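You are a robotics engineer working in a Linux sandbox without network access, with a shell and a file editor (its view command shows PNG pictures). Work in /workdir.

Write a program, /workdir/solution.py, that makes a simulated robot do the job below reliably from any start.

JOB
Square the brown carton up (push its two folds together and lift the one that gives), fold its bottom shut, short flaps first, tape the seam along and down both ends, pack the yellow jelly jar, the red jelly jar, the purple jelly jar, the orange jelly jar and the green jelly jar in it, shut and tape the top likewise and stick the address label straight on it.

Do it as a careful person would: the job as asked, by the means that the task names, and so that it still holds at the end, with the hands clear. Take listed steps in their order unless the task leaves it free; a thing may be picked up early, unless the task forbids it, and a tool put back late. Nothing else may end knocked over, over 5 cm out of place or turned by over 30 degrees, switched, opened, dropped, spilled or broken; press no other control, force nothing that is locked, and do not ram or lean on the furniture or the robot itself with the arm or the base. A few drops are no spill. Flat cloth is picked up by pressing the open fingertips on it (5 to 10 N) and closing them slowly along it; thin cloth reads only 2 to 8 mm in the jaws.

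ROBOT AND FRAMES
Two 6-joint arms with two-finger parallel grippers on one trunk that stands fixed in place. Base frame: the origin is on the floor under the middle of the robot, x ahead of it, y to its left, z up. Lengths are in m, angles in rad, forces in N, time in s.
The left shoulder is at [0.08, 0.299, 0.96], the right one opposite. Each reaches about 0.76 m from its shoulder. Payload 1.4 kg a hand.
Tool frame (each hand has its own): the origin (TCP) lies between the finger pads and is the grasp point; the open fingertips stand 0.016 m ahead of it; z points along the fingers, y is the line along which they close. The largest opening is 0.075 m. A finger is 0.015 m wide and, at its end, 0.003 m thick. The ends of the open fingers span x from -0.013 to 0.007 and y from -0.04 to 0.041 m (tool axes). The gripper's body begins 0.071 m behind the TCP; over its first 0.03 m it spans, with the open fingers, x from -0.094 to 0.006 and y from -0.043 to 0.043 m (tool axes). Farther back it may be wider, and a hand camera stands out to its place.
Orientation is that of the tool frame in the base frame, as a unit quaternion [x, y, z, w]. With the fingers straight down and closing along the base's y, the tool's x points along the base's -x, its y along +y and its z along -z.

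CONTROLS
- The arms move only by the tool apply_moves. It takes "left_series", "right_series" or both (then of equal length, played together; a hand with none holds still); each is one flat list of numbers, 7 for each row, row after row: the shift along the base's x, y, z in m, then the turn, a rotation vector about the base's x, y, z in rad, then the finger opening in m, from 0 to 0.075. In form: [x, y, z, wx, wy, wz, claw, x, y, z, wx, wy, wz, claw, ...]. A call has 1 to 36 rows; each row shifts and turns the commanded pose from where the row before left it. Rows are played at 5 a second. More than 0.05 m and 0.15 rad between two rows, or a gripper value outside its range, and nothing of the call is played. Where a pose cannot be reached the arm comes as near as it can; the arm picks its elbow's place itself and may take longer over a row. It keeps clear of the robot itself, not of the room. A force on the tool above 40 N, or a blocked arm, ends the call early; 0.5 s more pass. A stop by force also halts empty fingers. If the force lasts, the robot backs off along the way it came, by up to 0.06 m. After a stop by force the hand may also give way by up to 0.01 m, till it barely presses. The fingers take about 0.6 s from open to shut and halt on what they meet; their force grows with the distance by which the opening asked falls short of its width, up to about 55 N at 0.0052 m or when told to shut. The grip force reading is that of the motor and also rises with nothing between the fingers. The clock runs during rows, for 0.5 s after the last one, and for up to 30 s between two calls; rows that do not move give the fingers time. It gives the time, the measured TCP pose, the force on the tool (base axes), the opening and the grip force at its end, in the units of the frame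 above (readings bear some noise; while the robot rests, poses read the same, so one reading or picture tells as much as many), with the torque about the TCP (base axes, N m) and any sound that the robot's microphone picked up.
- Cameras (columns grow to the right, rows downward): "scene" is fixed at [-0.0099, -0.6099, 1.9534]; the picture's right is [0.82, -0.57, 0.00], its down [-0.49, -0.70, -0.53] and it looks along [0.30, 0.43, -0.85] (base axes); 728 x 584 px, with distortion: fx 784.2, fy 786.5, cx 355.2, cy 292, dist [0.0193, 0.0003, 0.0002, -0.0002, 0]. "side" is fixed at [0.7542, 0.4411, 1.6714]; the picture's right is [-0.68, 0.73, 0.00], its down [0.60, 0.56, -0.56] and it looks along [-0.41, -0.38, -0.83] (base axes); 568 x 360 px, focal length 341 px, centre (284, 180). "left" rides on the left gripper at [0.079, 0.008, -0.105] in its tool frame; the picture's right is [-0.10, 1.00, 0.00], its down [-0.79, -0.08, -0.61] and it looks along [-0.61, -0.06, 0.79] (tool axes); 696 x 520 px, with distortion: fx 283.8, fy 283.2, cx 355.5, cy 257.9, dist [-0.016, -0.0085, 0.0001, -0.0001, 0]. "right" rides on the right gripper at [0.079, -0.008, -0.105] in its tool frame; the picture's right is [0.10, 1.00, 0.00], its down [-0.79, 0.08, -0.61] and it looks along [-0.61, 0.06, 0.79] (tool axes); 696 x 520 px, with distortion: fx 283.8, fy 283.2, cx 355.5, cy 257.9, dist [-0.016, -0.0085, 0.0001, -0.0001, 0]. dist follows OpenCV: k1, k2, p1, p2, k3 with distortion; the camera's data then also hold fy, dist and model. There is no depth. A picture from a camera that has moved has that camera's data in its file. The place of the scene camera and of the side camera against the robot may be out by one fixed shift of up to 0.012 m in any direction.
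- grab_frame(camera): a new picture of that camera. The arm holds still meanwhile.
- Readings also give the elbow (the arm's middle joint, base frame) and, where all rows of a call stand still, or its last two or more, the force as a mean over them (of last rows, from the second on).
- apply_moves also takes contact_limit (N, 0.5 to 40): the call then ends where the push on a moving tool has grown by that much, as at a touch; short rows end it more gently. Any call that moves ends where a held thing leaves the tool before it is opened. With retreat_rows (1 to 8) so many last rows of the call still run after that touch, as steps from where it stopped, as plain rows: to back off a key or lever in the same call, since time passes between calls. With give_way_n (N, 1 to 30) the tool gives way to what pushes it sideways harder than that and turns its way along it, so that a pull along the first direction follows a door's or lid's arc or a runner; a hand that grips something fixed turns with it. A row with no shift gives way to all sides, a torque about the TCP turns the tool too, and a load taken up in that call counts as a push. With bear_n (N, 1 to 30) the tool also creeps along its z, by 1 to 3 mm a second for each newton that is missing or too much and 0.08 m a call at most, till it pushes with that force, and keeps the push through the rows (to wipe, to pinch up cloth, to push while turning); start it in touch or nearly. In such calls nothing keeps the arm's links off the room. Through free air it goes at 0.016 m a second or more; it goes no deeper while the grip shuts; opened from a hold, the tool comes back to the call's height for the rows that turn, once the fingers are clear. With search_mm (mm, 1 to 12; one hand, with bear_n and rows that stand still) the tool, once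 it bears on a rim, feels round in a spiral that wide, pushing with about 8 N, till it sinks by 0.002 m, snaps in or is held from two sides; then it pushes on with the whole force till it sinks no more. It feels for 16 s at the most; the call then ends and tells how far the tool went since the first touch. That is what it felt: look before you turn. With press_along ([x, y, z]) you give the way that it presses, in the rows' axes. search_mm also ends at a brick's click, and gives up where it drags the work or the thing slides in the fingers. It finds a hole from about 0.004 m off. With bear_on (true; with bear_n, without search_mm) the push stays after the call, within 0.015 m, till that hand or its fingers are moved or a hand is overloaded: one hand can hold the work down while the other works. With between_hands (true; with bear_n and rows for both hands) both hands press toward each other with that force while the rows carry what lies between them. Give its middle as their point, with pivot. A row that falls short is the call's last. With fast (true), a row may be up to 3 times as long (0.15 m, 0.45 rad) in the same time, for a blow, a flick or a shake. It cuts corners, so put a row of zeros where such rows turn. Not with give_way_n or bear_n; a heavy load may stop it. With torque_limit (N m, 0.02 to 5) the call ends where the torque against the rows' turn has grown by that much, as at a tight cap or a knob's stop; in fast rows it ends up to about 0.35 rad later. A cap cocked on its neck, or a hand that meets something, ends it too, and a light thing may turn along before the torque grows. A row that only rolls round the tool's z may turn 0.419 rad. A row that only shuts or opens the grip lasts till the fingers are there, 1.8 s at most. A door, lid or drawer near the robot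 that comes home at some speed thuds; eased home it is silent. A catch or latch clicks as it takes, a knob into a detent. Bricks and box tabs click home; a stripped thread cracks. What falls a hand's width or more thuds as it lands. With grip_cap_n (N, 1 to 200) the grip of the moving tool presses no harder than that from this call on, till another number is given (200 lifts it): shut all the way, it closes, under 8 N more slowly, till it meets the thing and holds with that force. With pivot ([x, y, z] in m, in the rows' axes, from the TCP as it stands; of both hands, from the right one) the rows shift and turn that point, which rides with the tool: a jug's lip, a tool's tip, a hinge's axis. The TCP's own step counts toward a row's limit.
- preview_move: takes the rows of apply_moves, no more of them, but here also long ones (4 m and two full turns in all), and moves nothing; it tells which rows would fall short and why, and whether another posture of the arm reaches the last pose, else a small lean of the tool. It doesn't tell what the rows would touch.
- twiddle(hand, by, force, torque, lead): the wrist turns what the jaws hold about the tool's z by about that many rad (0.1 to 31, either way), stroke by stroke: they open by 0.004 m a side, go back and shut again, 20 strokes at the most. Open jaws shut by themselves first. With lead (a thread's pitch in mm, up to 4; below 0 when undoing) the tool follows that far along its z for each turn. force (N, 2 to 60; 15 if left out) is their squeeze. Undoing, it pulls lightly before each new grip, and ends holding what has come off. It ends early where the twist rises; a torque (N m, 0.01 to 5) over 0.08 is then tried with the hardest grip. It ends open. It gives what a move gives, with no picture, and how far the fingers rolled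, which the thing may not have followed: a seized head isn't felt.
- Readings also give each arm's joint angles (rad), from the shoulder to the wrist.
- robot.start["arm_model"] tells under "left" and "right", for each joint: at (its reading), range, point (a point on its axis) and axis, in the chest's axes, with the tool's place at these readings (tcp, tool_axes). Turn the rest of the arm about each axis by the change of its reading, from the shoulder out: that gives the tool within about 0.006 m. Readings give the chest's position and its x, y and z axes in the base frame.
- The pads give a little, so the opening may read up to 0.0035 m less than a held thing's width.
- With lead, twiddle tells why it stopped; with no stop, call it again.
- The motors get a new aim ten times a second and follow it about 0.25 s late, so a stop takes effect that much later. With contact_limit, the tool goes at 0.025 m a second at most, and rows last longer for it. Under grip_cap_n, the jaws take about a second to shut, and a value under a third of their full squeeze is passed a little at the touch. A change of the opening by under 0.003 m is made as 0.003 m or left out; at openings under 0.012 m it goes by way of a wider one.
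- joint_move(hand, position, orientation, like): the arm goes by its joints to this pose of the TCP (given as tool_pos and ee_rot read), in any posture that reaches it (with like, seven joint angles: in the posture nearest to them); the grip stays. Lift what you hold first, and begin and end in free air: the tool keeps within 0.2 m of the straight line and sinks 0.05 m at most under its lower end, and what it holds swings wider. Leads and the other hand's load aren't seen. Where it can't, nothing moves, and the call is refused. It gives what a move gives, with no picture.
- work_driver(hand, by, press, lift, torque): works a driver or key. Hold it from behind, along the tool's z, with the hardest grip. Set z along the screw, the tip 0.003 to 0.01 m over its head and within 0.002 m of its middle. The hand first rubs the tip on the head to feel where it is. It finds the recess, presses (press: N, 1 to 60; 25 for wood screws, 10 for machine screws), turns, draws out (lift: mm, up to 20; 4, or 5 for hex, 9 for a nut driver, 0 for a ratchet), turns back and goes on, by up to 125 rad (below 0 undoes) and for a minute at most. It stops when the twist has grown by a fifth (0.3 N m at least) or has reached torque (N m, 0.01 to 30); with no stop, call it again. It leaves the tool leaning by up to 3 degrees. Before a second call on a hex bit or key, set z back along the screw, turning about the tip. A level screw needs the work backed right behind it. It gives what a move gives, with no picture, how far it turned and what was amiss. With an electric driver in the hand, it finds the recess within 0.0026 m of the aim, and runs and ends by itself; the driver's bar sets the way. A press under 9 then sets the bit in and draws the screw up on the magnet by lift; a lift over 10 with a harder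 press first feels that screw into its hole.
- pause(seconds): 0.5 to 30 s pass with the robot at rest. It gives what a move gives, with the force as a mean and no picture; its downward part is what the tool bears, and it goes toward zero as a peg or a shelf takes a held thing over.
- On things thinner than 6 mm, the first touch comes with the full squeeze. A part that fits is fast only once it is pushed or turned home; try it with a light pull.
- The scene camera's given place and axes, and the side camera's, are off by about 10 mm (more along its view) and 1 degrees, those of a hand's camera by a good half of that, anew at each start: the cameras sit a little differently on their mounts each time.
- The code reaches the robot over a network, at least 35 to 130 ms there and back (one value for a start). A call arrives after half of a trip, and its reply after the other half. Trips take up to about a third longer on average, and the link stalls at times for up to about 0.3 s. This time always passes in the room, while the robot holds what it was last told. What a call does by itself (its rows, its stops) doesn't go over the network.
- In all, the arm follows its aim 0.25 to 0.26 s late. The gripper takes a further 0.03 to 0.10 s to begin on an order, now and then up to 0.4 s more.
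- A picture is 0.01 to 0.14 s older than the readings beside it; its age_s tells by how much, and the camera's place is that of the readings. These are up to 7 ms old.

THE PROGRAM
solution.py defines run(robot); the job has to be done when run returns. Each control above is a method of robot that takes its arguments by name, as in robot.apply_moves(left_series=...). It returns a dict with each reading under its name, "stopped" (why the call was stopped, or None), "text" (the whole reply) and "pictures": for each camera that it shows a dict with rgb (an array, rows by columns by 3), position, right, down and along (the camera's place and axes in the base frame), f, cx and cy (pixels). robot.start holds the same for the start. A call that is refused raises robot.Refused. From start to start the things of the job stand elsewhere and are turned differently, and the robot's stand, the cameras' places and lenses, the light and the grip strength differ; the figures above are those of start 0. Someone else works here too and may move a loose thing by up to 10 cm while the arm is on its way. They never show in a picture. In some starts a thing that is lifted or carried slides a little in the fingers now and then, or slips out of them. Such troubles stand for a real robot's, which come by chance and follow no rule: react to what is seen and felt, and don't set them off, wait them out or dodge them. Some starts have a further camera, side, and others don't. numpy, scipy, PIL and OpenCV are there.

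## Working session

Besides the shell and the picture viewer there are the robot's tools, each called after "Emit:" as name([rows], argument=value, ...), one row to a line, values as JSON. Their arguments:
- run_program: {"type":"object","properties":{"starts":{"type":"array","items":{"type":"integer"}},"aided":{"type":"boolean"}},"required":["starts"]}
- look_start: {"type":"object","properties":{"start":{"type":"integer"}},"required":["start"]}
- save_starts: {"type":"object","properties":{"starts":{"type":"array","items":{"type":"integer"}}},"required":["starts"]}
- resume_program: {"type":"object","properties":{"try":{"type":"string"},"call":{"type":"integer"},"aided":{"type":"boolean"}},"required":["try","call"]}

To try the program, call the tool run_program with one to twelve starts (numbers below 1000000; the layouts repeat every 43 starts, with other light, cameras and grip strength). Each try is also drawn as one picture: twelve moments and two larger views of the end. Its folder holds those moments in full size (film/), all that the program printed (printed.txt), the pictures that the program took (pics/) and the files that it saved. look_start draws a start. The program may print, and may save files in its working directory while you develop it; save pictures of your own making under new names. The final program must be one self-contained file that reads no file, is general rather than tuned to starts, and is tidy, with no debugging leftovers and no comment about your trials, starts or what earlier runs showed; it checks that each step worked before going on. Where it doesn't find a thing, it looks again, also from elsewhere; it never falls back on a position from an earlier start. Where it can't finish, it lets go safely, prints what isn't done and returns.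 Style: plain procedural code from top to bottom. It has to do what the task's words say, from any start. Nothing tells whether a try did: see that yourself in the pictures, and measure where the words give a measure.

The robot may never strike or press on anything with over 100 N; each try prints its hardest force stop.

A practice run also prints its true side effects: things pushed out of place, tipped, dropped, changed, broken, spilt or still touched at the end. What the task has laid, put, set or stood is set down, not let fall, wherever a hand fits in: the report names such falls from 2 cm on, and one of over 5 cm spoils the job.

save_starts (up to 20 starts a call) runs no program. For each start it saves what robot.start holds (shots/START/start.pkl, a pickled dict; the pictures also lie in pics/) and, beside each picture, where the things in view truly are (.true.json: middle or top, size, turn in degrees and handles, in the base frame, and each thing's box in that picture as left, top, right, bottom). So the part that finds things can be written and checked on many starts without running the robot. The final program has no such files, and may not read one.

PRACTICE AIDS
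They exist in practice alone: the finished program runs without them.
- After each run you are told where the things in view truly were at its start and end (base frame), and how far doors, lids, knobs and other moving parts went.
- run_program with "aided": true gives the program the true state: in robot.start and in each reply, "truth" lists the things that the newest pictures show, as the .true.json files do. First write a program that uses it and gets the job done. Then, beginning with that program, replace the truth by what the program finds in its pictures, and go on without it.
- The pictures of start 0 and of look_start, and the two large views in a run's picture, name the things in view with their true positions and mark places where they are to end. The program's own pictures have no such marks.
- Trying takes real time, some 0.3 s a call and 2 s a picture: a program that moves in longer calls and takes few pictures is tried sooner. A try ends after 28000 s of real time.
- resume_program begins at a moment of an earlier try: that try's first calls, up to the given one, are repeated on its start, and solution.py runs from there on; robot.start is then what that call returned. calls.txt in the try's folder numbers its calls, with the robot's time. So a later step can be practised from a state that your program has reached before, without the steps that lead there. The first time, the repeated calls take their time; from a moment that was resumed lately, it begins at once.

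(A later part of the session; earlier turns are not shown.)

```bash
cd /workdir && cat src/l_tape.py
```

```text
# ---------------------------------------------------------------- taping

GUN_GRIPS = {RIGHT: (vec(-0.196, 0.0335, 0.003), pointing(0, 30)), LEFT: (vec(-0.239, 0.0335, 0.005), tool_axes(rot_y(rad(10)) @ EZ, EX))}
HANDOVER_AXES = rot_z(rad(46)) @ rot_y(rad(20)) @ rot_x(rad(89))
HANDOVER = vec(0.32, 0.14, 1.182) - HANDOVER_AXES @ (-0.22, 0.0335, 0), HANDOVER_AXES
ROLLER, LEG, TAPE_FORCE, DROOP = 0.012, 0.042, 5.5, 1.0
TOP, HOLDING_FORCE, STEADYING = CARD + ROLLER, 11, pointing(180, 40)
END, LEAN = {RIGHT: 1.0, LEFT: -1.0}, {RIGHT: 28, LEFT: 23}
# How far the roller sinks as it meets the wall, and creeps inward as it comes down on the seam.
SINK, CREEP = {RIGHT: 0.005, LEFT: 0.0}, {RIGHT: 0.007, LEFT: 0.0}
END_VIEW = {RIGHT: (0.13, 0.01, 0.07, pointing(185, 30)), LEFT: (-0.14, 0.02, 0.06, pointing(60, 35))}


def gun_grip(hand, p, R, claw):
    return p + R @ GUN_GRIPS[hand][0], R @ GUN_GRIPS[hand][1], claw, NO_PUSH


def holds_gun(hand):
    return holds(hand, 0.015, 0.03)


def check_gun(hand):
    if not holds_gun(hand):
        raise Trouble(f"the {hand} hand has no hold of the tape gun")


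def hold_gun(hand, p, R, droop=0.0):
    """The pads turn the handle flush with them; held level, the gun then droops between them."""
    place, axes = where(hand)
    gripped = (place - p) @ R * (1, 0, 1) + HANDLE[0] * EY
    R = turn(np.cross(R[:, 1], axes[:, 1] * np.sign(R[:, 1] @ axes[:, 1]))) @ R @ rot_y(rad(droop))
    hold(hand, GUN, place - R @ gripped, R)


def see_gun(hand):
    """Learns from the last pictures of the two cameras that have it in view how the gun has settled in the hand."""
    def settled(x):
        Q = R @ rot_y(rad(x[0])) @ R.T
        return place + Q @ (p - place) + R @ x[1:], Q @ R

    (p, R), place, S.held[hand] = held_pose(hand), where(hand)[0], balls()
    views = [look(view["hand"], view) for view in S.views if view["hand"] != LEFT]
    fits = [fit_edges(views, lambda x: thing_outline(GUN, *settled(x)), [a, 0, 0, 0], [3, 0.004, 0.002, 0.002]) for a in range(-9, 10, 3)]
    x, score = max(((x, score - 0.0004 * x[0] ** 2) for x, score in fits), key=lambda fit: fit[1])
    note("gun", round(score, 2), x * (1, 1000, 1000, 1000), herr(GUN, p, R), herr(GUN, *settled(x)))
    hold(hand, GUN, *settled(x * (score > 0.4)))


def take_gun():
    goal = approach(RIGHT, GUN, lambda gun: gun_grip(RIGHT, gun.p, gun.R, 0.055), 0.06)
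    gun = S.things[GUN]
    move(RIGHT, backed(goal, 0.04), goal, speed=0.06)
    settle(RIGHT)
    close(RIGHT)
    check_gun(RIGHT)
    hold_gun(RIGHT, gun.p, gun.R, DROOP)
    S.gun_place, S.gun_is_out = S.gun_place or gun, True
    move(RIGHT, bring(RIGHT, gun.p + 0.02 * EZ, gun.R), bring(RIGHT, gun.p + 0.09 * EZ, gun.R), speed=0.1)
    check_gun(RIGHT)


def put_gun_back():
    """From whichever hand holds it, or from where it has fallen."""
    if S.grip[LEFT]:
        hand_over(LEFT)
        rest(LEFT)
    elif S.gun_is_out and not S.grip[RIGHT] and S.attempt < 5:
        take_gun()
    if not S.grip[RIGHT]:
        return
    p, R = S.gun_place.p, S.gun_place.R
    hold_gun(RIGHT, *held_pose(RIGHT), 2 * DROOP)
    travel(RIGHT, bring(RIGHT, p + 0.07 * EZ, R))
    set_down(RIGHT, p, R, 0.05)
    S.gun_is_out = False
    move(RIGHT, backed(S.aim[RIGHT], 0.07), speed=0.1)


def hand_over(giver):
    taker, (p, R) = OTHER[giver], HANDOVER
    travel(giver, bring(giver, p - 0.015 * EZ, R))
    move(giver, bring(giver, p, R))
    check_gun(giver)
    travel(taker, backed(gun_grip(taker, p, R, 0.06), 0.07))
    move(taker, gun_grip(taker, *held_pose(giver), 0.06), speed=0.08)
    settle(taker)
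    close(taker)
    check_gun(taker)
    hold_gun(taker, *held_pose(giver))
    unhold(giver)
    let_go = pose(giver, claw=0.06)
    move_both({taker: [S.aim[taker]] * 6 + [pose(taker, S.aim[taker][0] + 0.012 * EZ)],
               giver: [S.aim[giver]] * 2 + [let_go] * 3 + [backed(let_go, 0.08)]}, speed=0.1)
    check_gun(taker)


def gun_on_seam(hand, along, z, w=0.0, lean=0):
    """The roller on the seam, at this distance from the middle toward the hand's end; the handle leans back by lean more than usual."""
    out, a = END[hand] * EX, rad(LEAN[hand] + lean)
    ahead = -(out * np.sin(a) + EZ * np.cos(a))
    axes = np.column_stack([ahead, np.cross(np.cross(out, EZ), ahead), np.cross(out, EZ)])
    return S.box.middle + S.box.axes @ (along * out + (0, w, z)), S.box.axes @ axes


def roller(hand, along, z, w=0.0, push=(0, 0), lean=0):
    return bring(hand, *gun_on_seam(hand, along, z, w, lean), S.box.axes @ (push[0] * END[hand], 0, push[1]))


def roll(hand, *path, speed=0.04):
    """Rolls while the other hand keeps the carton from sliding."""
    move_both(braced(hand, path), speed)
    check_gun(hand)
    note("roll", ((held_pose(hand)[0] - S.box.middle) @ S.box.axes * 1000).round(), herr(GUN, *held_pose(hand)), terr(S.box), S.reply.get("heard", ""))


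def tape_end_wall(hand, higher):
    """Lays tape up the end wall; tells the roller's place across the seam at which tape was heard coming off, or None."""
    wall, foot = HALF_LENGTH + CARD + ROLLER, SINK[hand] - LEG
    for w in (0, -0.007, 0.007):
        move(hand, roller(hand, wall + 0.012, foot, w), speed=0.06)
        settle(hand, within=0.001, most=4)
        S.heard = ""
        roll(hand, roller(hand, wall - 0.006, foot, w), speed=0.03)
        roll(hand, *[roller(hand, wall, z, w, (-TAPE_FORCE, 0)) for z in (foot, foot + 0.012)], speed=0.02)
        if "rip" in S.heard:
            S.heard, brim = "", SINK[hand] + higher
            roll(hand, *[roller(hand, wall, brim - z, w, (-f, 0)) for z, f in ((0.014, TAPE_FORCE), (0.006, 3), (0.003, 0))], speed=0.025)
            return w
        roll(hand, roller(hand, wall + 0.012, foot + 0.012, w))
    return None


def run_along(hand, w, *places):
    """Presses tape on the seam up to each of the places, steering against the roller's drift."""
    for along in places:
        p, R = S.aim[hand][:2]
        drift = np.clip((held_pose(hand)[0] - p - R @ S.grip[hand].p) @ S.box.axes[:, 1], -0.015, 0.015)
        roll(hand, roller(hand, along, TOP - 0.003, w - 0.7 * drift, (0, -TAPE_FORCE), 3), speed=0.03)


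def lay_strip(hand, stop, closer, make_way=None):
    """Up the end wall, over the edge and along the seam to stop, where lifting the gun back cuts the tape; tells if it was laid in one piece.

    The tape tears if the roller skips too much round the edge, so it can be told to press closer to it.
    """
    w = tape_end_wall(hand, closer)
    if w is None:
        return False
    roll(hand, *[roller(hand, *place, w) for place in ((0.128, 0.012), (0.116, 0.029), (0.094, 0.029))], speed=0.05)
    settle(hand, most=3)
    roll(hand, roller(hand, 0.094 + CREEP[hand] + closer, TOP - 0.008, w), speed=0.05)
    run_along(hand, w / 2, 0.094, 0.076)
    if make_way:
        make_way()
    torn, S.heard = "snap" in S.heard, ""
    run_along(hand, w / 2, *np.linspace(0.076, stop, 4)[1:])
    laid, torn = "rip" in S.heard, torn or "snap" in S.heard
    S.tape_holds |= laid
    roll(hand, roller(hand, stop, TOP - 0.003, w / 2, (0, -2), 12), roller(hand, stop, TOP + 0.015, w / 2, lean=16), speed=0.03)
    roll(hand, roller(hand, stop + 0.02, 0.06, lean=14), roller(hand, stop + 0.05, 0.12, lean=12), speed=0.08)
    return laid and not torn


def hover(hand):
    travel(hand, roller(hand, 0.16, 0.0))
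    move(hand, roller(hand, 0.15, -LEG), speed=0.1)


def steady(u):
    """The right hand's open fingertips, on both sides of the seam, keep the carton in place."""
    move(RIGHT, at(u, 0, 0.014, STEADYING, 0.04), at(u, 0, 0.001, STEADYING, 0.04), speed=0.06)
    push_with(RIGHT, -HOLDING_FORCE * EZ)


def lift_off(hand, by=0.06):
    ease(hand)
    shift(hand, by * EZ, speed=0.08)


def push_carton(hand, place, inward, R, claw, middle, yaw):
    """The fingertips push the shut carton at a place on a wall, and keep to it on the way to the new pose."""
    def pusher(share, off, up=0.0, press=0):
        base = frame(*blend(start, (middle, rot_z(rad(yaw))), share))
        return on(base, place - (0.004 + off) * inward + up * EZ, R, claw, press * inward)

    start = S.box.middle, S.box.axes
    travel(hand, pusher(0, 0.02, 0.04))
    move(hand, pusher(0, 0.012), pusher(0, 0), *[pusher(share, 0, 0, 2) for share in np.linspace(0.15, 1, 6)], speed=0.04)
    move(hand, pusher(1, 0.015), pusher(1, 0.02, 0.08), speed=0.08)
    expect(x=middle[0], y=middle[1], yaw=yaw)
    rest(hand)
    see_carton(0.012, 6)


def push_back(hand, place, inward, R, slack):
    """Pushes the carton straight toward the working place if it lies more than slack short of it."""
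    way = S.box.axes @ inward
    short = (WORKING_PLACES[0][:2] - S.box.middle[:2]) @ way[:2]
    if short > slack and S.box.stance == STANDING and S.box.yaw > -135:
        note("back", hand, short)
        push_carton(hand, place, inward, R, 0.06, S.box.middle + (short - 0.01) * way, S.box.yaw)


def push_away():
    push_back(LEFT, vec(0, -HALF_WIDTH - CARD, -0.055), EY, pointing(90, 40), 0.025)


def push_to_the_left():
    push_back(RIGHT, vec(HALF_LENGTH + CARD, 0, -0.04), -EX, STEADYING, 0.04)


def make_room():
    """Pushes the carton to the right if the feeder leaves the gun no room at its left end."""
    for _ in range(2):
        if room_for(placed(GUN_NOSE, *gun_on_seam(LEFT, 0.15, -LEG))) < 0.01 and S.box.middle[1] > -0.05:
            note("room")
            rest(RIGHT)
            push_carton(LEFT, vec(-HALF_LENGTH - CARD, -0.055, -0.018), EX, ACROSS_FLAT, 0.0, S.box.middle + (0.005, -0.055, 0), S.box.yaw)


def tape_right_half():
    """The left hand holds the flaps down meanwhile."""
    take_gun()
    for closer in (0, 0.004):
        hover(RIGHT)
        see_carton(0.003, 1)
        see_gun(RIGHT)
        if lay_strip(RIGHT, 0.012, closer):
            return
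    raise Trouble("the tape was not laid in one piece")


def tape_left_half():
    """The left hand lays a strip from its end till it overlaps the first one; the right hand keeps the carton in place."""
    def make_way():
        lift_off(RIGHT, 0.014)
        steady(0.088)

    if not S.grip[LEFT]:
        make_room()
        if not S.grip[RIGHT]:
            take_gun()
        hand_over(RIGHT)
    for closer in (0, 0.003):
        hover(LEFT)
        travel(RIGHT, at(0.025, 0, 0.05, STEADYING, 0.04))
        see_carton(0.005, 2)
        see_gun(LEFT)
        steady(0.025)
        whole = lay_strip(LEFT, -0.048, closer, make_way)
        lift_off(RIGHT)
        if whole:
            return
    raise Trouble("the tape was not laid in one piece")


def look_from(hand, u, w, z, R):
    travel(hand, at(u, w, z, R, WIDE))
    view = look(hand)
    rest(hand)
    return view


def tape_missing(hand):
    """Whether a place on this hand's half of the seam, or on its end wall, has neither more colour nor more gloss than the card beside it."""
    places = [(u, CARD + 0.001) for u in np.arange(0, 0.101, 0.02)] + [(HALF_LENGTH + CARD + 0.002, -z) for z in (0.012, 0.03)]
    slant = 1 / np.tan(rad(S.box.skew))
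    points = np.array([[(END[hand] * u + slant * w, w, z) for w in (-0.045, -0.01, 0.01, 0.045)] for u, z in places]) @ S.box.axes.T + S.box.middle
    most = np.full(len(places), np.nan)
    for view in [look_from(hand, *END_VIEW[hand]), *S.views]:
        pixels, shown = project(view, points)
        shown &= ~hidden(points.reshape(-1, 3), view["place"], S.box.boxes).reshape(shown.shape)
        colours = sample(view["smooth"], pixels) + 1
        vivid, bright = (x[:, 1:3].mean(1) - x[:, ::3].mean(1) for x in (1 - colours.min(2) / colours.max(2), np.log(colours.max(2))))
        clear = shown.all(1) & (np.linalg.norm(pixels[:, 0] - pixels[:, 3], axis=1) > 25)
        most = np.fmax(most, np.where(clear, abs(vivid) + bright.clip(0), np.nan))
    note("tape", hand, (most * 100).round())
    return (most < 0.06).any()
```

```bash
cd /workdir && cat src/j_close.py
```

```text
# ---------------------------------------------------------------- folding the flaps shut

LEFT_FLAP, RIGHT_FLAP, NEAR_FLAP, FAR_FLAP = range(4)
CREASE_MOMENT, FLAP_REST = (0.31, 0.31, 0.46, 0.46), 50
ACROSS_FLAT, ACROSS_WIDE, ONE_FINGER_DOWN = pointing(90, 33, 90), pointing(90, 25), rot_y(-rad(10)) @ pointing(90, 25)
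NEAR_CORNER, STRADDLE, ROOF_FORCE, WEDGED = 0.036, vec(-0.0015, -0.028), 16, 87.5
NEAR_TOUCH, LEFT_TOUCH = (0.06, 0.0, pointing(75, 35, 90)), (0.054, HALF_WIDTH - NEAR_CORNER, ACROSS_FLAT)


def at(u, w, z, R, claw=0.0, push=(0, 0, 0)):
    return on(S.box, (u, w, z), R, claw, push)


def on_flap(flap, angle, r, along, R, claw=0.0, press=0.0, off=0.0):
    """Fingertips on the outside of a flap that stands at this angle, r from its crease; of open jaws, the outer one."""
    out, a, R = (-EX, EX, -EY, EY)[flap], rad(angle), R(angle) if callable(R) else R
    crease = out * HALF_LENGTH - CARD * EZ + along * EY if flap < NEAR_FLAP else out * HALF_WIDTH + along * EX
    face, lies = out * np.cos(a) + EZ * np.sin(a), EZ * np.cos(a) - out * np.sin(a)
    inward = -R[:, 1] * np.sign(R[:, 1] @ out) * claw / 2
    return at(*crease + r * lies + (0.005 + off) * face + inward, R, claw, -press * face)


def loose_angle(flap):
    """The least angle at which the flap may stand; one that is wedged can spring up to where it rests."""
    return min(S.box.flaps[flap], FLAP_REST)


def before_flap(flap, *touch):
    return on_flap(flap, loose_angle(flap), *touch, off=0.025)


def endwise(angle):
    """The right hand's axes on its flap: flatter than the flap's normal, so that the soft wrist gives way toward the flap's edge."""
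    return pointing(188, np.interp(angle, (15, 100), (82, 55)))


def set_flap(flap, angle):
    expect(flaps=np.where(np.arange(4) == flap, angle, S.box.flaps))


def braced(hand, path):
    """The hand's path, and one on which the other hand stays and takes up its level push."""
    p, R, claw, push = S.aim[OTHER[hand]]
    if not busy(OTHER[hand]):
        return {hand: path}
    against = [np.r_[w[3][:2], 0, np.cross(w[0] - p, w[3][:3]) * EZ * holds_flap(OTHER[hand])] for w in path]
    return {hand: path, OTHER[hand]: [(p, R, claw, push * (0, 0, 1, 1, 1, 0) - a) for a in against]}


def fold(hand, flap, *touch, end=90, hold=0, halfway=None):
    """The fingertips follow a flap round its crease; they may then press it down to hold the carton."""
    start = loose_angle(flap)
    moment, ramp = (CREASE_MOMENT[flap], 15) if start < 10 else (0.85 * CREASE_MOMENT[flap], 35)
    move(hand, on_flap(flap, start, *touch, off=0.012), on_flap(flap, start, *touch, off=-0.002), speed=0.06)
    angles = np.linspace(start, end, 9)[1:]
    way = [on_flap(flap, a, *touch, press=moment / touch[0] * np.clip((a - start) / ramp, 0, 1)) for a in angles]
    for k in (0, 2, 4, 6):
        if halfway and k == 4:
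            halfway()
        move_both(braced(hand, way[k:k + 2]), speed=0.04)
        if np.linalg.norm(where(hand)[0] - S.aim[hand][0]) > 0.035:
            raise Trouble("a flap did not fold")
        S.bent[flap] = max(S.bent[flap], angles[k + 1])
    if hold:
        push_with(hand, -hold * EZ)
        settle(hand, within=0.004, most=4)
    note("fold", flap, tip_in(S.box, hand) * 1000, tsum())
    set_flap(flap, end)
    if hold and not -0.006 < tip_in(S.box, hand)[2] < 0.014:
        raise Trouble("a long flap does not lie level under the fingers")


def unfold(hand, flap, *touch):
    """Lets the flap spring up, and stops clear of it."""
    S.trim[hand] = np.zeros(6)
    move(hand, on_flap(flap, FLAP_REST, *touch, off=0.015), speed=0.06)
    set_flap(flap, FLAP_REST)


def square_up():
    """While the right hand holds the far wall, the left one pushes the left flap round till the corners are square."""
    def pusher(skew, off, press):
        a = rad(skew)
        out = vec(-np.sin(a), np.cos(a), 0)
        return on(squared, vec(-HALF_LENGTH - NEAR_CORNER * np.cos(a), HALF_WIDTH - NEAR_CORNER * np.sin(a), 0.058) + off * out, ACROSS_FLAT, 0.0, -press * out)

    skew = S.box.skew
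    squared = frame(S.box.middle + S.box.axes @ (HALF_WIDTH * vec(np.cos(rad(skew)), np.sin(rad(skew)) - 1, 0)), S.box.axes)
    travel(LEFT, pusher(skew, 0.04, 0))
    move(LEFT, pusher(skew, 0.006, 0), pusher((skew + 85) / 2, 0.006, 2), pusher(85, 0.006, 2), speed=0.05)
    expect(x=squared.middle[0], y=squared.middle[1], skew=90)


def pinch_flap(hand, flap, u, r, R, outward=0):
    """Takes a long flap between the jaws, r from its crease, and holds it as it stands or some degrees farther out."""
    def grip(angle, claw):
        side, skew = (1 if flap == FAR_FLAP else -1), rad(S.box.skew)
        crease, bent = vec(u + side * HALF_WIDTH * np.cos(skew), side * (HALF_WIDTH * np.sin(skew) + CARD / 2), 0), rot_x(side * rad(angle))
        return at(*crease + bent @ (r * EZ + R @ TIP), bent @ R, claw)

    for _ in range(3):
        angle = S.box.flaps[flap] - outward
        travel(hand, backed(grip(angle, 0.04), 0.05))
        move(hand, grip(angle, 0.04), speed=0.08)
        settle(hand, within=0.003)
        close(hand)
        if holds_flap(hand):
            return set_flap(flap, angle)
        let_go_of_flap(hand)
        see_carton(0.01, 4, 3, 6)
    raise Trouble("a flap was missed")


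def let_go_of_flap(hand):
    ease(hand)
    move(hand, *[pose(hand, claw=0.02)] * 3)
    shift(hand, -0.07 * S.aim[hand][1][:, 2], speed=0.08)


def hold_far_flap(to_bend):
    """To be bent, it is taken by its right end, so flat that the hand rolls past the near flap; else it is kept off the short flaps."""
    by_end = 0.091 if S.box.under < 45 else 0.1, 0.052, pointing(180, 70)
    by_edge = 0.025, FLAP - 0.017, pointing(180, 40), np.clip(S.box.flaps[FAR_FLAP] + 5, 0, 10) * (S.box.under > 45)
    if not holds_flap(RIGHT):
        pinch_flap(RIGHT, FAR_FLAP, *(by_end if to_bend else by_edge))


def draw_into_place(bent=False):
    """If the standing carton is off the working place, the right hand draws it there by the far flap; of a bent one it lets go."""
    for _ in range(2):
        goal, yaw = working_place(S.box.skew)
        if np.linalg.norm((goal - S.box.middle)[:2]) < 0.014 and abs(yaw - S.box.yaw) < 4.5:
            break
        note("draw")
        hold_far_flap(bent)
        (p, R), Q = where(RIGHT), rot_z(rad(yaw - S.box.yaw))
        move(RIGHT, pose(RIGHT, goal + Q @ (p - S.box.middle * (1, 1, 0)), Q @ R), speed=0.04)
        settle(RIGHT, within=0.003, most=4)
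        expect(x=goal[0], y=goal[1], yaw=yaw)
        if bent:
            let_go_of_flap(RIGHT)
        see_carton(0.008, 3, 2, 4)


def bend_left_flap():
    """The right hand holds the far flap meanwhile."""
    fold(LEFT, LEFT_FLAP, *LEFT_TOUCH, end=100)
    unfold(LEFT, LEFT_FLAP, 0.055, 0.02, ACROSS_FLAT)
    shift(LEFT, 0.05 * EZ)
    see_carton(0.008, 3, 3, (15, 3, 3, 3))
    if S.box.flaps[LEFT_FLAP] < 28 or S.box.skew < 75:
        raise Trouble("the left flap was not bent")


def hold_near_flap():
    pinch_flap(LEFT, NEAR_FLAP, -0.05, 0.066, pointing(90, 4, -90), 5)


def change_holding_hand(lean):
    """The far flap, which had this lean, is left leaning outward, or its end would catch the right flap's corner."""
    hold_near_flap()
    turn_far_flap(min(lean, -14 - 0.8 * max(lean, 0)))
    set_flap(FAR_FLAP, min(lean, -3))
    let_go_of_flap(RIGHT)
    see_carton(0.005, 2, 2, (5, 3, 3, 3))


def keep_right_flap_down():
    push_with(RIGHT, -5.5 * EZ)
    settle(RIGHT, within=0.002, most=3, in_depth=True)


def fold_right_flap():
    """The left hand holds the near flap meanwhile. The flap wedges the corners square; the right hand ends keeping it level."""
    touch = 0.062, NEAR_CORNER - HALF_WIDTH, endwise
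    travel(RIGHT, before_flap(RIGHT_FLAP, *touch))
    fold(RIGHT, RIGHT_FLAP, *touch, end=100)
    middle = S.box.middle + S.box.axes[:, 0] * HALF_WIDTH * (np.cos(rad(WEDGED)) - np.cos(rad(S.box.skew)))
    expect(x=middle[0], y=middle[1], skew=WEDGED)
    touch = 0.04, 0.005, pointing(188, 68)
    unfold(RIGHT, RIGHT_FLAP, *touch)
    fold(RIGHT, RIGHT_FLAP, *touch, end=88)
    keep_right_flap_down()
    note("kept", tip_in(S.box, RIGHT) * 1000, force(RIGHT), terr(S.box), tsum())


def straddling():
    """The left hand with one short flap under each finger."""
    return at(*S.straddle, -0.003, ACROSS_WIDE, WIDE, (0, 0, -4.2))


def short_of_straddle():
    return S.straddle[0] - tip_in(S.box, LEFT)[0]


def slide_to_straddle():
    """The left hand slides along its flap, in small steps so as not to slip off it, and then sets its other finger down."""
    lead = 0
    for _ in range(8):
        move(LEFT, *[at(*S.straddle + (lead, 0), 0.005, ONE_FINGER_DOWN, WIDE, (0, 0, -3.2))] * 2, speed=0.02)
        if short_of_straddle() < 0.0012:
            see_carton(0.006, 2, 0, 2)
            if short_of_straddle() < 0.0025:
                break
        lead += min(0.7 * short_of_straddle(), 0.003)
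    note("slid", tip_in(S.box, LEFT) * 1000, lead * 1000, tip_in(S.box, RIGHT) * 1000, terr(S.box), tsum())
    move(LEFT, straddling(), speed=0.02)


def right_flap_is_held():
    """If it is not, it lifts the right hand as soon as that stops pushing."""
    ease(RIGHT)
    note("eased", miss(RIGHT)[2] * 1000, tsum())
    return miss(RIGHT)[2] > -0.004


def straddle_short_flaps():
    """The left hand folds its flap and slides on till it holds the right one too; the empty carton gives way a little."""
    S.straddle = STRADDLE + (0.001 * (S.box.under < 45) + (0, -0.0015, 0.0015)[S.attempt % 3], 0)
    let_go_of_flap(LEFT)
    touch = 0.065, STRADDLE[1], ONE_FINGER_DOWN, WIDE
    travel(LEFT, before_flap(LEFT_FLAP, *touch))
    see_carton(0.005, 2, 1, (6, 4, 2, 2))
    fold(LEFT, LEFT_FLAP, *touch, end=92)
    slide_to_straddle()
    while not right_flap_is_held() and S.straddle[0] < 0.007:
        keep_right_flap_down()
        S.straddle = S.straddle + (0.003, 0)
        slide_to_straddle()
    move(RIGHT, at(0.11, 0, 0.02, pointing(188, 68)), at(0.15, 0.02, 0.06, pointing(180, 68), 0.04), speed=0.07)
    expect(flaps=[96, 96, *S.box.flaps[2:]])
    see_carton(0.005, 2, 0, 2)
    note("straddle", tip_in(S.box, LEFT) * 1000, terr(S.box), tsum())
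    if abs(short_of_straddle()) > 0.007:
        raise Trouble("the fingers do not hold both short flaps")


def press_short_flaps():
    """They lie under the bent far flap already; the left hand comes down on them from above."""
    travel(LEFT, at(*S.straddle - (0, 0.02), 0.06, ACROSS_WIDE, WIDE))
    move(LEFT, at(*S.straddle, 0.02, ACROSS_WIDE, WIDE), speed=0.04)
    settle(LEFT)
    move(LEFT, straddling(), speed=0.02)
    expect(flaps=[96, 96, *S.box.flaps[2:]])


def turn_far_flap(angle):
    """The right hand, which grips the far flap, bends it about its crease."""
    (p, R), crease, u = where(RIGHT), S.box.middle + HALF_WIDTH * S.box.axes[:, 1], S.box.axes[:, 0]
    push, by = S.aim[RIGHT][3] * (1, 1, 0, 0, 0, 1) + np.r_[-2 * EZ, 0.35 * np.sign(angle) * u], angle - S.box.flaps[FAR_FLAP]
    for a in np.linspace(0, rad(by), 2 + int(abs(by) / 22))[1:]:
        move(RIGHT, (crease + turn(u * a) @ (p - crease), turn(u * a) @ R, 0.0, push), speed=0.04)
        S.bent[FAR_FLAP] = max(S.bent[FAR_FLAP], angle - by + np.degrees(a))
        note("far", miss(RIGHT)[:3] * 1000, round(opening(RIGHT) * 1000, 1))
        if not holds_flap(RIGHT) or np.linalg.norm(miss(RIGHT)[:3]) > 0.012:
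            raise Trouble("the far flap is jammed")
    set_flap(FAR_FLAP, angle)


def fold_near_flap(halfway=None):
    travel(LEFT, before_flap(NEAR_FLAP, *NEAR_TOUCH))
    fold(LEFT, NEAR_FLAP, *NEAR_TOUCH, hold=15, halfway=halfway)


def bend_long_flaps():
    """The far flap keeps the short ones down till the near one is over them, and then makes way for it."""
    hold_far_flap(True)
    move(LEFT, straddling(), speed=0.02)
    turn_far_flap(47 if S.bent[FAR_FLAP] and S.attempt % 2 else 56)
    ease(LEFT)
    move(LEFT, *[at(*S.straddle - (0, w), z, ACROSS_WIDE, WIDE) for w, z in ((0, 0.01), (0.02, 0.05), (0.04, 0.1))], speed=0.06)
    fold_near_flap(lambda: turn_far_flap(42))
    let_go_of_flap(RIGHT)
    expect(flaps=[90, 90, 90, 27])
    see_carton(0.005, 2, 0, (0, 0, 3, 6))


def shut_far_flap():
    touch = 0.058, 0.07, pointing(205, 50)
    travel(RIGHT, before_flap(FAR_FLAP, *touch))
    fold(RIGHT, FAR_FLAP, *touch, hold=14)


def shut_near_flap():
    """The left hand ends holding both long flaps down near the left end, and the right one lets go."""
    touch = 0.056, -0.065, pointing(90, 8, -90), 0.036
    travel(LEFT, before_flap(NEAR_FLAP, *touch))
    see_carton(0.005, 2, 0, (0, 0, 6, 3))
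    fold(LEFT, NEAR_FLAP, *touch, hold=ROOF_FORCE)
    if busy(RIGHT):
        ease(RIGHT)
        shift(RIGHT, S.box.axes @ (0.04, 0.02, 0.06), speed=0.06)
    see_carton(0.005, 2)
```

```bash
cd /workdir && cat src/f_find.py; cat z.sh; ls runs/139_start378/pics | tr '\n' ' '
```

```text
# ---------------------------------------------------------------- finding the things

TABLE_LOW, TABLE_HIGH = (0.2, -0.8), (0.8, 0.72)
# Rows of hue, its tolerance, least and most saturation, least and most brightness; glare makes a lid pale.
COLOURS = {"yellow": [(48, 9, 0.5, 1.2, 0.35, 1.2)], "red": [(-2, 15, 0.3, 1.2, 0.15, 1.2), (-2, 8, 0.15, 1.2, 0.6, 1.2)],
           "purple": [(-62, 48, 0.15, 1.2, 0.08, 0.75)], "orange": [(27, 9, 0.53, 1.2, 0.4, 1.2), (23, 8, 0.15, 1.2, 0.75, 1.2)],
           "green": [(95, 30, 0.2, 1.2, 0.15, 1.2)], "brown": [(37, 20, 0.14, 0.65, 0.3, 1.2)],
           "white": [(0, 400, -1, 0.17, 0.55, 1.2)], "dark": [(0, 400, -1, 1.2, -1, 0.42)]}


def colour_match(rgb, name):
    h, s, v = cv2.split(cv2.cvtColor(rgb / 255, cv2.COLOR_RGB2HSV))
    margins = [[(tolerance - abs((h - hue + 180) % 360 - 180)) / 4, (s - pale) / 0.1, (vivid - s) / 0.1, (v - dim) / 0.1, (bright - v) / 0.1]
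               for hue, tolerance, pale, vivid, dim, bright in COLOURS[name]]
    return np.clip(0.5 + np.min(margins, axis=1).max(0), 0, 1)


def overlooking(views, points):
    return [view for view in views if view["place"][2] > points[..., 2].max() + 0.04]


def colour_layer(views, points, name):
    """How many of the views that show each point from above give it that colour, as a share."""
    total, count = np.zeros(points.shape[:-1]), 0.3
    for view in overlooking(views, points):
        pixels, shown = project(view, points)
        total, count = total + shown * colour_match(sample(view["smooth"], pixels), name), count + shown
    return total / count


def edge_layer(views, points):
    """How much of an edge the views agree on at each point, from 0 to 1."""
    top = consensus(overlooking(views, points), points)
    slope = np.linalg.norm([ndimage.gaussian_filter(top, (0.8, 0.8, 0), order=o) for o in ((1, 0, 0), (0, 1, 0))], axis=(0, 3))
    return ndimage.gaussian_filter(slope ** 2 / (slope ** 2 + 4), 0.8)


def weighted(points, total):
    return np.column_stack([points[:, :2], np.full(len(points), total / len(points))])


def patch(x0, x1, y0, y1):
    return grid((x0 + 0.001, y0 + 0.001), (x1, y1), 0, 0.002).reshape(-1, 3)


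def ring(x, y, inner, outer):
    points = patch(-outer, outer, -outer, outer)
    distance = np.linalg.norm(points, axis=1)
    return points[(distance >= inner) & (distance <= outer)] + (x, y, 0)


def window(near, z):
    return grid(*((TABLE_LOW, TABLE_HIGH) if near is None else (near[:2] - 0.3, near[:2] + 0.3)), z, 0.002)


# The tape gun's frame: origin in the roller's middle, x away from the handle, y toward the roll, z along the roller.
# A jar's origin is in its foot; a fallen one's is in its middle, with x toward the lid.
# The label's origin is in its middle, with x toward the feeder's back.
GUN, LABEL, JARS = "tape gun", "address label", ("yellow", "red", "purple", "orange", "green")
FALLEN = {name: "fallen " + name for name in JARS}
ROLL, HANDLE = vec(-0.102, 0.0596, 0), (vec(-0.226, 0.0335, 0), np.eye(3), vec(0.063, 0.009, 0.0145))
JAR_RADIUS, JAR_HEIGHT, LABEL_HALF = 0.025, 0.065, vec(0.057, 0.038, 0)
LABEL_EDGES, FEEDER = box_edges([(0 * EZ, np.eye(3), LABEL_HALF)]), (vec(0.029, 0, -0.038), np.eye(3), vec(0.055, 0.059, 0.037))


def kind(height, edges, boxes, layer, patterns, yaws, spread, nudges=()):
    """How a thing lies on the table, its edges and body, and the colours that it shows from above at the layer's height."""
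    return SimpleNamespace(height=height, edges=edges, boxes=boxes, layer=layer, patterns=patterns, yaws=yaws, spread=spread, nudges=nudges)


JAR_EDGES = [circle(EZ * JAR_HEIGHT, 0.0234), circle(EZ * 0.0525, 0.0234), circle(EZ * 0.002, 0.0245)]
JAR_BODY = drum(EZ * JAR_HEIGHT / 2, 0.024, JAR_HEIGHT / 2)
FEEDER_RIM = np.vstack([patch(-0.025, 0.075, 0.042, 0.056), patch(-0.025, 0.075, -0.056, -0.042), patch(0.062, 0.078, -0.042, 0.042)])
KINDS = {name: kind(0, JAR_EDGES, JAR_BODY, 0.064,
                    {name: [weighted(ring(0, 0, 0, 0.023), 0.8), weighted(ring(0, 0, 0.028, 0.038), -0.55)],
                     "edge": [weighted(ring(0, 0, 0.021, 0.026), 0.6), weighted(ring(0, 0, 0, 0.016), -0.6)]}, [0], (0.005, 0.005, 0.001, 0.01))
         for name in JARS}
ON_ITS_SIDE = outline_at(-JAR_HEIGHT / 2 * EX, rot_y(np.pi / 2), JAR_EDGES, JAR_BODY)
KINDS.update({FALLEN[name]: kind(JAR_RADIUS, [ON_ITS_SIDE[:2]], ON_ITS_SIDE[2], JAR_RADIUS,
                                 {name: [weighted(patch(-0.032, 0.032, -0.024, 0.024), 1), weighted(ring(0, 0, 0.045, 0.055), -0.6)]},
                                 np.arange(0, 180, 15), (0.006, 0.006, 0.001, 10), [(0 * EX, a) for a in range(30, 360, 30)]) for name in JARS})
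KINDS[GUN] = kind(0.029, [circle(ROLL + s * 0.025 * EZ, r, n) for s in (-1, 1) for r, n in ((0.053, 36), (0.0366, 24))]
                  + [circle(s * 0.025 * EZ, 0.011, 12) for s in (-1, 1)] + [box_edges([HANDLE], 3)],
                  [HANDLE] + drum(ROLL, 0.053, 0.025) + drum(0 * EZ, 0.011, 0.025), 0.05,
                  {"red": [weighted(ring(*ROLL[:2], 0, 0.034), 0.5), weighted(ring(*ROLL[:2], 0.04, 0.05), -0.4),
                           weighted(patch(-0.28, -0.17, 0.024, 0.042), 0.5), weighted(patch(-0.28, -0.17, -0.001, 0.011), -0.2),
                           weighted(patch(-0.28, -0.17, 0.055, 0.067), -0.2)]}, np.arange(-60, 61, 2), (0.01, 0.01, 0.002, 3),
                  [(ROLL - rot_z(rad(a)) @ ROLL, a) for a in (-8, -4, 4, 8)])
KINDS[LABEL] = kind(0.075, [LABEL_EDGES, box_edges([FEEDER], 3)], [FEEDER], 0.075,
                    {"white": [weighted(patch(-0.055, 0.055, -0.036, 0.036), 0.4), weighted(FEEDER_RIM, -0.2)], "dark": [weighted(FEEDER_RIM, 0.2)],
                     "edge": [weighted(LABEL_EDGES[0], 0.6), weighted(FEEDER_RIM, -0.4)]}, np.arange(-70, 71, 2), (0.01, 0.01, 0.002, 3),
                    [(0.006 * d, 0) for d in (EX, -EX, EY, -EY)] + [(FEEDER[0] - rot_z(rad(a)) @ FEEDER[0], a) for a in (-90, 90)])


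def thing(name, p, R, score=0):
    overhang = [(0 * EZ, np.eye(3), LABEL_HALF + 0.003)] * (name == LABEL)
    return SimpleNamespace(p=p, R=R, score=score, boxes=boxes_at(p, R, KINDS[name].boxes + overhang))


def thing_outline(name, p, R):
    points, ways, boxes = outline_at(p, R, KINDS[name].edges, KINDS[name].boxes)
    return points, ways, boxes + (S.box.boxes if S.box and S.box.skew > 10 else [])


def lid_bonus(views, name, p):
    """A little for a lid at this place that has the jar's colour; much below zero if it has another jar's colour or place."""
    if room_round(p, thing_boxes(name)) < -0.02:
        return -1
    shares = {jar: colour_layer(views, (p + ring(0, 0, 0, 0.018) + JAR_HEIGHT * EZ)[None], jar).mean() for jar in JARS}
    lead = shares.pop(name) - max(shares.values())
    return min(0.15 * lead, 1.5 * (lead + 0.1))


def fit_thing(views, name, p, yaw):
    """How well the thing fits the pictures near this place, and where it does so best."""
    sort = KINDS[name]
    x, score = fit_edges(views, lambda v: thing_outline(name, v[:3], rot_z(rad(v[3]))), [*p[:2], S.table + sort.height, yaw], sort.spread)
    return score, x[:3], x[3]


def likely_places(views, name, near, height):
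    """Where the thing's colours show best at that height over the table."""
    sort, points = KINDS[name], window(near, S.table + height)
    layers = [colour_layer(views, points, what) if what in COLOURS else edge_layer(views, points) for what in sort.patterns]
    vacant = gaps(np.dstack([points[..., :2], points[..., 2] * 0 + S.table + 0.03, points[..., 2] * 0]), thing_boxes(name)) > 0.004
    pattern = [np.vstack(rows) for rows in sort.patterns.values()]
    return best_matches([layer * vacant * (points[..., 0] < BACK + 0.05) for layer in layers], points, pattern, sort.yaws, 30)


def find_thing(views, name, last=None):
    """The thing where it stands on the table, or None; glare may hide its top's colour, so its side and its last place are tried too."""
    def fit(p, yaw, rough):
        score, p, yaw = fit_thing(views, name, p, yaw)
        return score + (name in JARS and lid_bonus(views, name, p)) + 0.5 * (rough - 0.4), p, yaw, rough

    sort = KINDS[name]
    peaks = likely_places(views, name, last and last.p, sort.layer)
    fits = [fit(peak[:2], *peak[2:]) for peak in peaks[:5]] + ([fit(last.p, yaw_of(last.R), 0.6 if name in JARS else 0.35)] if last else [])
    if not last and max(f[0] for f in fits) < 0.7:
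        fits += [fit(peak[:2], *peak[2:]) for peak in [*peaks[5:], *likely_places(views, name, None, sort.layer / 2)[:8]]]
    _, p, yaw, rough = best = max(fits, key=lambda f: f[0])
    score, p, yaw, _ = max([best] + [fit(p + rot_z(rad(yaw)) @ by, yaw + a, rough) for by, a in sort.nudges], key=lambda f: f[0])
    note(name, round(score, 2), round(rough, 2))
    if last and name in FALLEN.values():
        yaw += 180 * ((rot_z(rad(yaw))[:, 0] @ last.R[:, 0]) < 0)
    return thing(name, p, rot_z(rad(yaw)), score) if score - 0.5 * max(rough - 0.4, 0) > 0.45 else None


def carton_outline(box):
    return *box_edges(box.boxes), box.boxes


def numbers(box):
    return vec(*box.middle[:2], box.table, box.yaw, box.skew, *box.flaps)


def remade(box, x):
    return carton(*x[:5], x[5:], box.stance, box.under)


def fit_carton(views, box, spread):
    x, score = fit_edges(views, lambda v: carton_outline(remade(box, v)), numbers(box), spread)
    return remade(box, x), score


def find_flat_carton(views, table, table_spread):
    edges, _, boxes = carton_outline(carton(0, 0, 0, 0, 2, [0] * 4, LYING, 0))
    lines = edges[~hidden(edges, EZ, boxes)]
    pattern = [np.vstack([weighted(lines, 1), weighted(np.vstack([lines + 0.009 * c for c in CORNERS[::2]]), -1)]),
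               weighted(patch(-0.185, 0.185, -0.125, 0.125), 0.6)]
    points = window(None, table + 0.009)
    layers = [edge_layer(views, points), colour_layer(views, points, "brown")]
    fits = [fit_carton(views, carton(x, y, table, yaw, 2, [0] * 4, LYING, 0), [0.01, 0.01, table_spread, 2] + [0.1] * 5)
            for x, y, yaw, _ in best_matches(layers, points, pattern, np.arange(-150, -29, 1.5), 3)]
    box, score = max(fits, key=lambda fit: fit[1])
    note("flat", round(score, 2))
    return box if score > 0.45 else None


def place_scene_camera(view):
    """Learns the fixed camera's errors from the edges of the things that the hands' cameras have found."""
    parts = [carton_outline(S.box)] + [thing_outline(name, t.p, t.R) for name, t in S.things.items()]
    points, ways, boxes = np.vstack([p[0] for p in parts]), np.vstack([p[1] for p in parts]), [b for p in parts for b in p[2]]
    shown = ~hidden(points, view["place"], boxes)
    points, ways, middle = points[shown] - view["place"], ways[shown], S.box.middle - view["place"]

    def seen_as(x):
        """x: the camera's shift, then its turn beyond that which keeps it on the carton."""
        Q = turn(x[3:] - np.cross(middle, x[:3]) / (middle @ middle))
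        return view["place"] + (points - x[:3]) @ Q, ways @ Q, [], Q

    trials = [np.r_[0, 0, 0, view["axes"] @ (a, b, 0)] for a in np.arange(-0.04, 0.041, 0.005) for b in np.arange(-0.04, 0.041, 0.005)]
    trials.sort(key=lambda x: -agreement([view], seen_as(x)[:3], 3))
    x, score = max((fit_edges([view], lambda v: seen_as(v)[:3], x, [0.02] * 6, (5, 4, 3, 3, 2, 2, 1.5, 1.2)) for x in trials[:6]), key=lambda fit: fit[1])
    S.errors[SCENE] = np.r_[x[:3], rotvec(seen_as(x)[3])]
    note("scene", round(score, 2), S.errors[SCENE])


def shrunk(view, by):
    smooth, free = (cv2.resize(a.astype(np.float32), None, fx=1 / by, fy=1 / by, interpolation=cv2.INTER_AREA) for a in (view["smooth"], view["free"]))
    return dict(view, smooth=smooth, free=free > 0.99, f=view["f"] / by, fy=view.get("fy", view["f"]) / by,
                cx=(view["cx"] + 0.5) / by - 0.5, cy=(view["cy"] + 0.5) / by - 0.5)


def follow_carton(views, box, place, yaw, skew, flaps):
    """The carton that the pictures show near the expected one, given how far each of its measures may be off."""
    spread = vec(place, place, 0.0015 if box.stance == LYING else 0.0002, yaw, skew, *np.broadcast_to(flaps, 4)) + 1e-4
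    rough = [shrunk(v, 3) if v["hand"] in HANDS else v for v in views]

    def worth(x, pictures, tolerance):
        return agreement(pictures, carton_outline(remade(box, x)), tolerance) - 0.002 * (((x - numbers(box)) / spread) ** 2).sum()

    def fit(x, pictures, scales):
        return fit_edges(pictures, lambda v: carton_outline(remade(box, v)), x, np.minimum(spread, [0.01, 0.01, 1, 3, 4, 5, 5, 5, 5]), scales)[0]

    def with_best_flaps(x, pictures):
        for k in 5 + np.flatnonzero(spread[5:] > 2):
            trials = [np.r_[x[:k], a, x[k + 1:]] for a in numbers(box)[k] + np.arange(-2.5 * spread[k], 2.5 * spread[k], 3) if -20 < a < 109]
            x = max([x] + trials, key=lambda t: worth(t, pictures, 1.5))
        return x

    starts = numbers(box) + spread * np.random.default_rng(0).normal(size=(int(20 + 6000 * place), 9)) * vec(1, 1, 0, 1, 1, 0, 0, 0, 0)
    starts = sorted([numbers(box), *starts], key=lambda x: -worth(x, rough, 4))[:8]
    starts = sorted((fit(x, rough, (4, 3, 2, 1.5)) for x in starts), key=lambda x: -worth(x, rough, 1.5))[:3]
    fits = [fit(fit(with_best_flaps(x, rough), rough, (2, 1.5)), views, (3, 2, 1.5, 1.2)) for x in starts]
    x = max(fits, key=lambda t: worth(t, views, 1.5))
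    return remade(box, x), agreement(views, carton_outline(remade(box, x)))
#!/bin/bash
# z.sh scale file:l,t,r,b ...   (files in newest run's my/, or run/file)
R=$(ls -d /workdir/runs/* | sort -V | tail -1); python3 - $R "$@" <<'P'
import sys,glob
from PIL import Image,ImageDraw
R=sys.argv[1]; sc=float(sys.argv[2]); ims=[]
for a in sys.argv[3:]:
    f,_,b=a.partition(':')
    fs=sorted(glob.glob('/workdir/runs/'+f.split('/')[0]+'*/my/'+f.split('/')[1]+'*.jpg') if '/' in f else glob.glob(R+'/my/'+f+'*.jpg'))
    for f in fs:
        im=Image.open(f)
        if b: im=im.crop(tuple(map(int,b.split(','))))
        im=im.resize((int(im.width*sc),int(im.height*sc)),Image.LANCZOS); ImageDraw.Draw(im).text((2,2),f.split('/')[-1],fill='yellow'); ims.append(im)
x=y=h=0; pos=[]
for im in ims:
    if x and x+im.width>1500: x=0; y+=h; h=0
    pos.append((x,y)); x+=im.width; h=max(h,im.height)
o=Image.new('RGB',(max(p[0]+i.width for p,i in zip(pos,ims)),y+h))
for p,im in zip(pos,ims): o.paste(im,p)
o.save('/workdir/v/m.png')
P
000_left.json 000_left.png 000_right.json 000_right.png 000_scene.json 000_scene.png 000_side.json 000_side.png 003_left.json 003_left.png 004_right.json 004_right.png 008_left.json 008_left.png 009_right.json 009_right.png 012_left.json 012_left.png 013_right.json 013_right.png 017_left.json 017_left.png 018_right.json 018_right.png 022_left.json 022_left.png 023_right.json 023_right.png 027_left.json 027_left.png 028_right.json 028_right.png 031_left.json 031_left.png 032_right.json 032_right.png 036_left.json 036_left.png 037_right.json 037_right.png 041_left.json 041_left.png 042_right.json 042_right.png 047_scene.json 047_scene.png 053_left.json 053_left.png 054_right.json 054_right.png 055_scene.json 055_scene.png 071_left.json 071_left.png 072_right.json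 072_right.png 073_scene.json 073_scene.png 078_left.json 078_left.png 079_right.json 079_right.png 080_scene.json 080_scene.png 089_left.json 089_left.png 090_right.json 090_right.png 091_scene.json 091_scene.png 105_left.json 105_left.png 106_right.json 106_right.png 107_scene.json 107_scene.png 111_right.json 111_right.png 112_scene.json 112_scene.png 125_left.json 125_left.png 126_right.json 126_right.png 127_scene.json 127_scene.png 141_left.json 141_left.png 142_right.json 142_right.png 143_scene.json 143_scene.png 144_left.json 144_left.png 145_right.json 145_right.png 146_scene.json 146_scene.png 157_left.json 157_left.png 158_right.json 158_right.png 159_scene.json 159_scene.png 160_left.json 160_left.png 161_right.json 161_right.png 162_scene.json 162_scene.png 172_left.json 172_left.png 173_right.json 173_right.png 174_scene.json 174_scene.png 175_left.json 175_left.png 176_right.json 176_right.png 177_scene.json 177_scene.png 186_left.json 186_left.png 187_right.json 187_right.png 188_scene.json 188_scene.png 189_left.json 189_left.png 190_right.json 190_right.png 191_scene.json 191_scene.png 200_left.json 200_left.png 201_right.json 201_right.png 202_scene.json 202_scene.png 203_left.json 203_left.png 204_right.json 204_right.png 205_scene.json 205_scene.png 214_left.json 214_left.png 215_right.json 215_right.png 216_scene.json 216_scene.png 217_left.json 217_left.png 218_right.json 218_right.png 219_scene.json 219_scene.png 227_left.json 227_left.png 228_right.json 228_right.png 229_scene.json 229_scene.png 230_left.json 230_left.png 231_right.json 231_right.png 232_scene.json 232_scene.png 240_left.json 240_left.png 241_right.json 241_right.png 242_scene.json 242_scene.png 243_left.json 243_left.png 244_right.json 244_right.png 245_scene.json 245_scene.png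 
```

```bash
cd /workdir && sed -n 108,118p runs/139_start378/calls.txt | cut -c1-200; ./z.sh 0.72 139_start378/109 139_start378/123; ls runs/139_start378/my | tr '\n' ' '
```

```text
108 183.4 s grab_frame
109 183.6 s grab_frame
110 193.1 s apply_moves
111 194.5 s apply_moves
112 196.3 s apply_moves
113 197.8 s apply_moves
114 199.3 s apply_moves
115 200.8 s apply_moves
116 202.3 s apply_moves
117 203.8 s apply_moves
118 205.7 s apply_moves
003_left.jpg 003_left.pkl 004_right.jpg 004_right.pkl 007_left.jpg 007_left.pkl 008_right.jpg 008_right.pkl 011_left.jpg 011_left.pkl 012_right.jpg 012_right.pkl 015_left.jpg 015_left.pkl 016_right.jpg 016_right.pkl 019_left.jpg 019_left.pkl 020_right.jpg 020_right.pkl 023_left.jpg 023_left.pkl 024_right.jpg 024_right.pkl 027_left.jpg 027_left.pkl 028_right.jpg 028_right.pkl 031_left.jpg 031_left.pkl 032_right.jpg 032_right.pkl 035_left.jpg 035_left.pkl 036_right.jpg 036_right.pkl 040_scene.jpg 040_scene.pkl 044_left.jpg 044_left.pkl 045_right.jpg 045_right.pkl 046_scene.jpg 046_scene.pkl 046_track.pkl 059_left.jpg 059_left.pkl 060_right.jpg 060_right.pkl 061_scene.jpg 061_scene.pkl 061_track.pkl 065_left.jpg 065_left.pkl 066_right.jpg 066_right.pkl 067_scene.jpg 067_scene.pkl 067_track.pkl 075_left.jpg 075_left.pkl 076_right.jpg 076_right.pkl 077_scene.jpg 077_scene.pkl 077_track.pkl 089_left.jpg 089_left.pkl 090_right.jpg 090_right.pkl 091_scene.jpg 091_scene.pkl 091_track.pkl 094_right.jpg 094_right.pkl 095_scene.jpg 095_scene.pkl 095_track.pkl 107_left.jpg 107_left.pkl 108_right.jpg 108_right.pkl 109_scene.jpg 109_scene.pkl 109_track.pkl 121_left.jpg 121_left.pkl 122_right.jpg 122_right.pkl 123_scene.jpg 123_scene.pkl 123_track.pkl 124_left.jpg 124_left.pkl 125_right.jpg 125_right.pkl 126_scene.jpg 126_scene.pkl 126_track.pkl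 136_left.jpg 136_left.pkl 137_right.jpg 137_right.pkl 138_scene.jpg 138_scene.pkl 138_track.pkl 139_left.jpg 139_left.pkl 140_right.jpg 140_right.pkl 141_scene.jpg 141_scene.pkl 141_track.pkl 150_left.jpg 150_left.pkl 151_right.jpg 151_right.pkl 152_scene.jpg 152_scene.pkl 152_track.pkl 153_left.jpg 153_left.pkl 154_right.jpg 154_right.pkl 155_scene.jpg 155_scene.pkl 155_track.pkl 163_left.jpg 163_left.pkl 164_right.jpg 164_right.pkl 165_scene.jpg 165_scene.pkl 165_track.pkl 166_left.jpg 166_left.pkl 167_right.jpg 167_right.pkl 168_scene.jpg 168_scene.pkl 168_track.pkl 176_left.jpg 176_left.pkl 177_right.jpg 177_right.pkl 178_scene.jpg 178_scene.pkl 178_track.pkl 179_left.jpg 179_left.pkl 180_right.jpg 180_right.pkl 181_scene.jpg 181_scene.pkl 181_track.pkl 189_left.jpg 189_left.pkl 190_right.jpg 190_right.pkl 191_scene.jpg 191_scene.pkl 191_track.pkl 192_left.jpg 192_left.pkl 193_right.jpg 193_right.pkl 194_scene.jpg 194_scene.pkl 194_track.pkl 202_left.jpg 202_left.pkl 203_right.jpg 203_right.pkl 204_scene.jpg 204_scene.pkl 204_track.pkl 205_left.jpg 205_left.pkl 206_right.jpg 206_right.pkl 207_scene.jpg 207_scene.pkl 207_track.pkl 215_left.jpg 215_left.pkl 216_right.jpg 216_right.pkl 217_scene.jpg 217_scene.pkl 217_track.pkl 218_left.jpg 218_left.pkl 219_right.jpg 219_right.pkl 220_scene.jpg 220_scene.pkl 220_track.pkl 
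```

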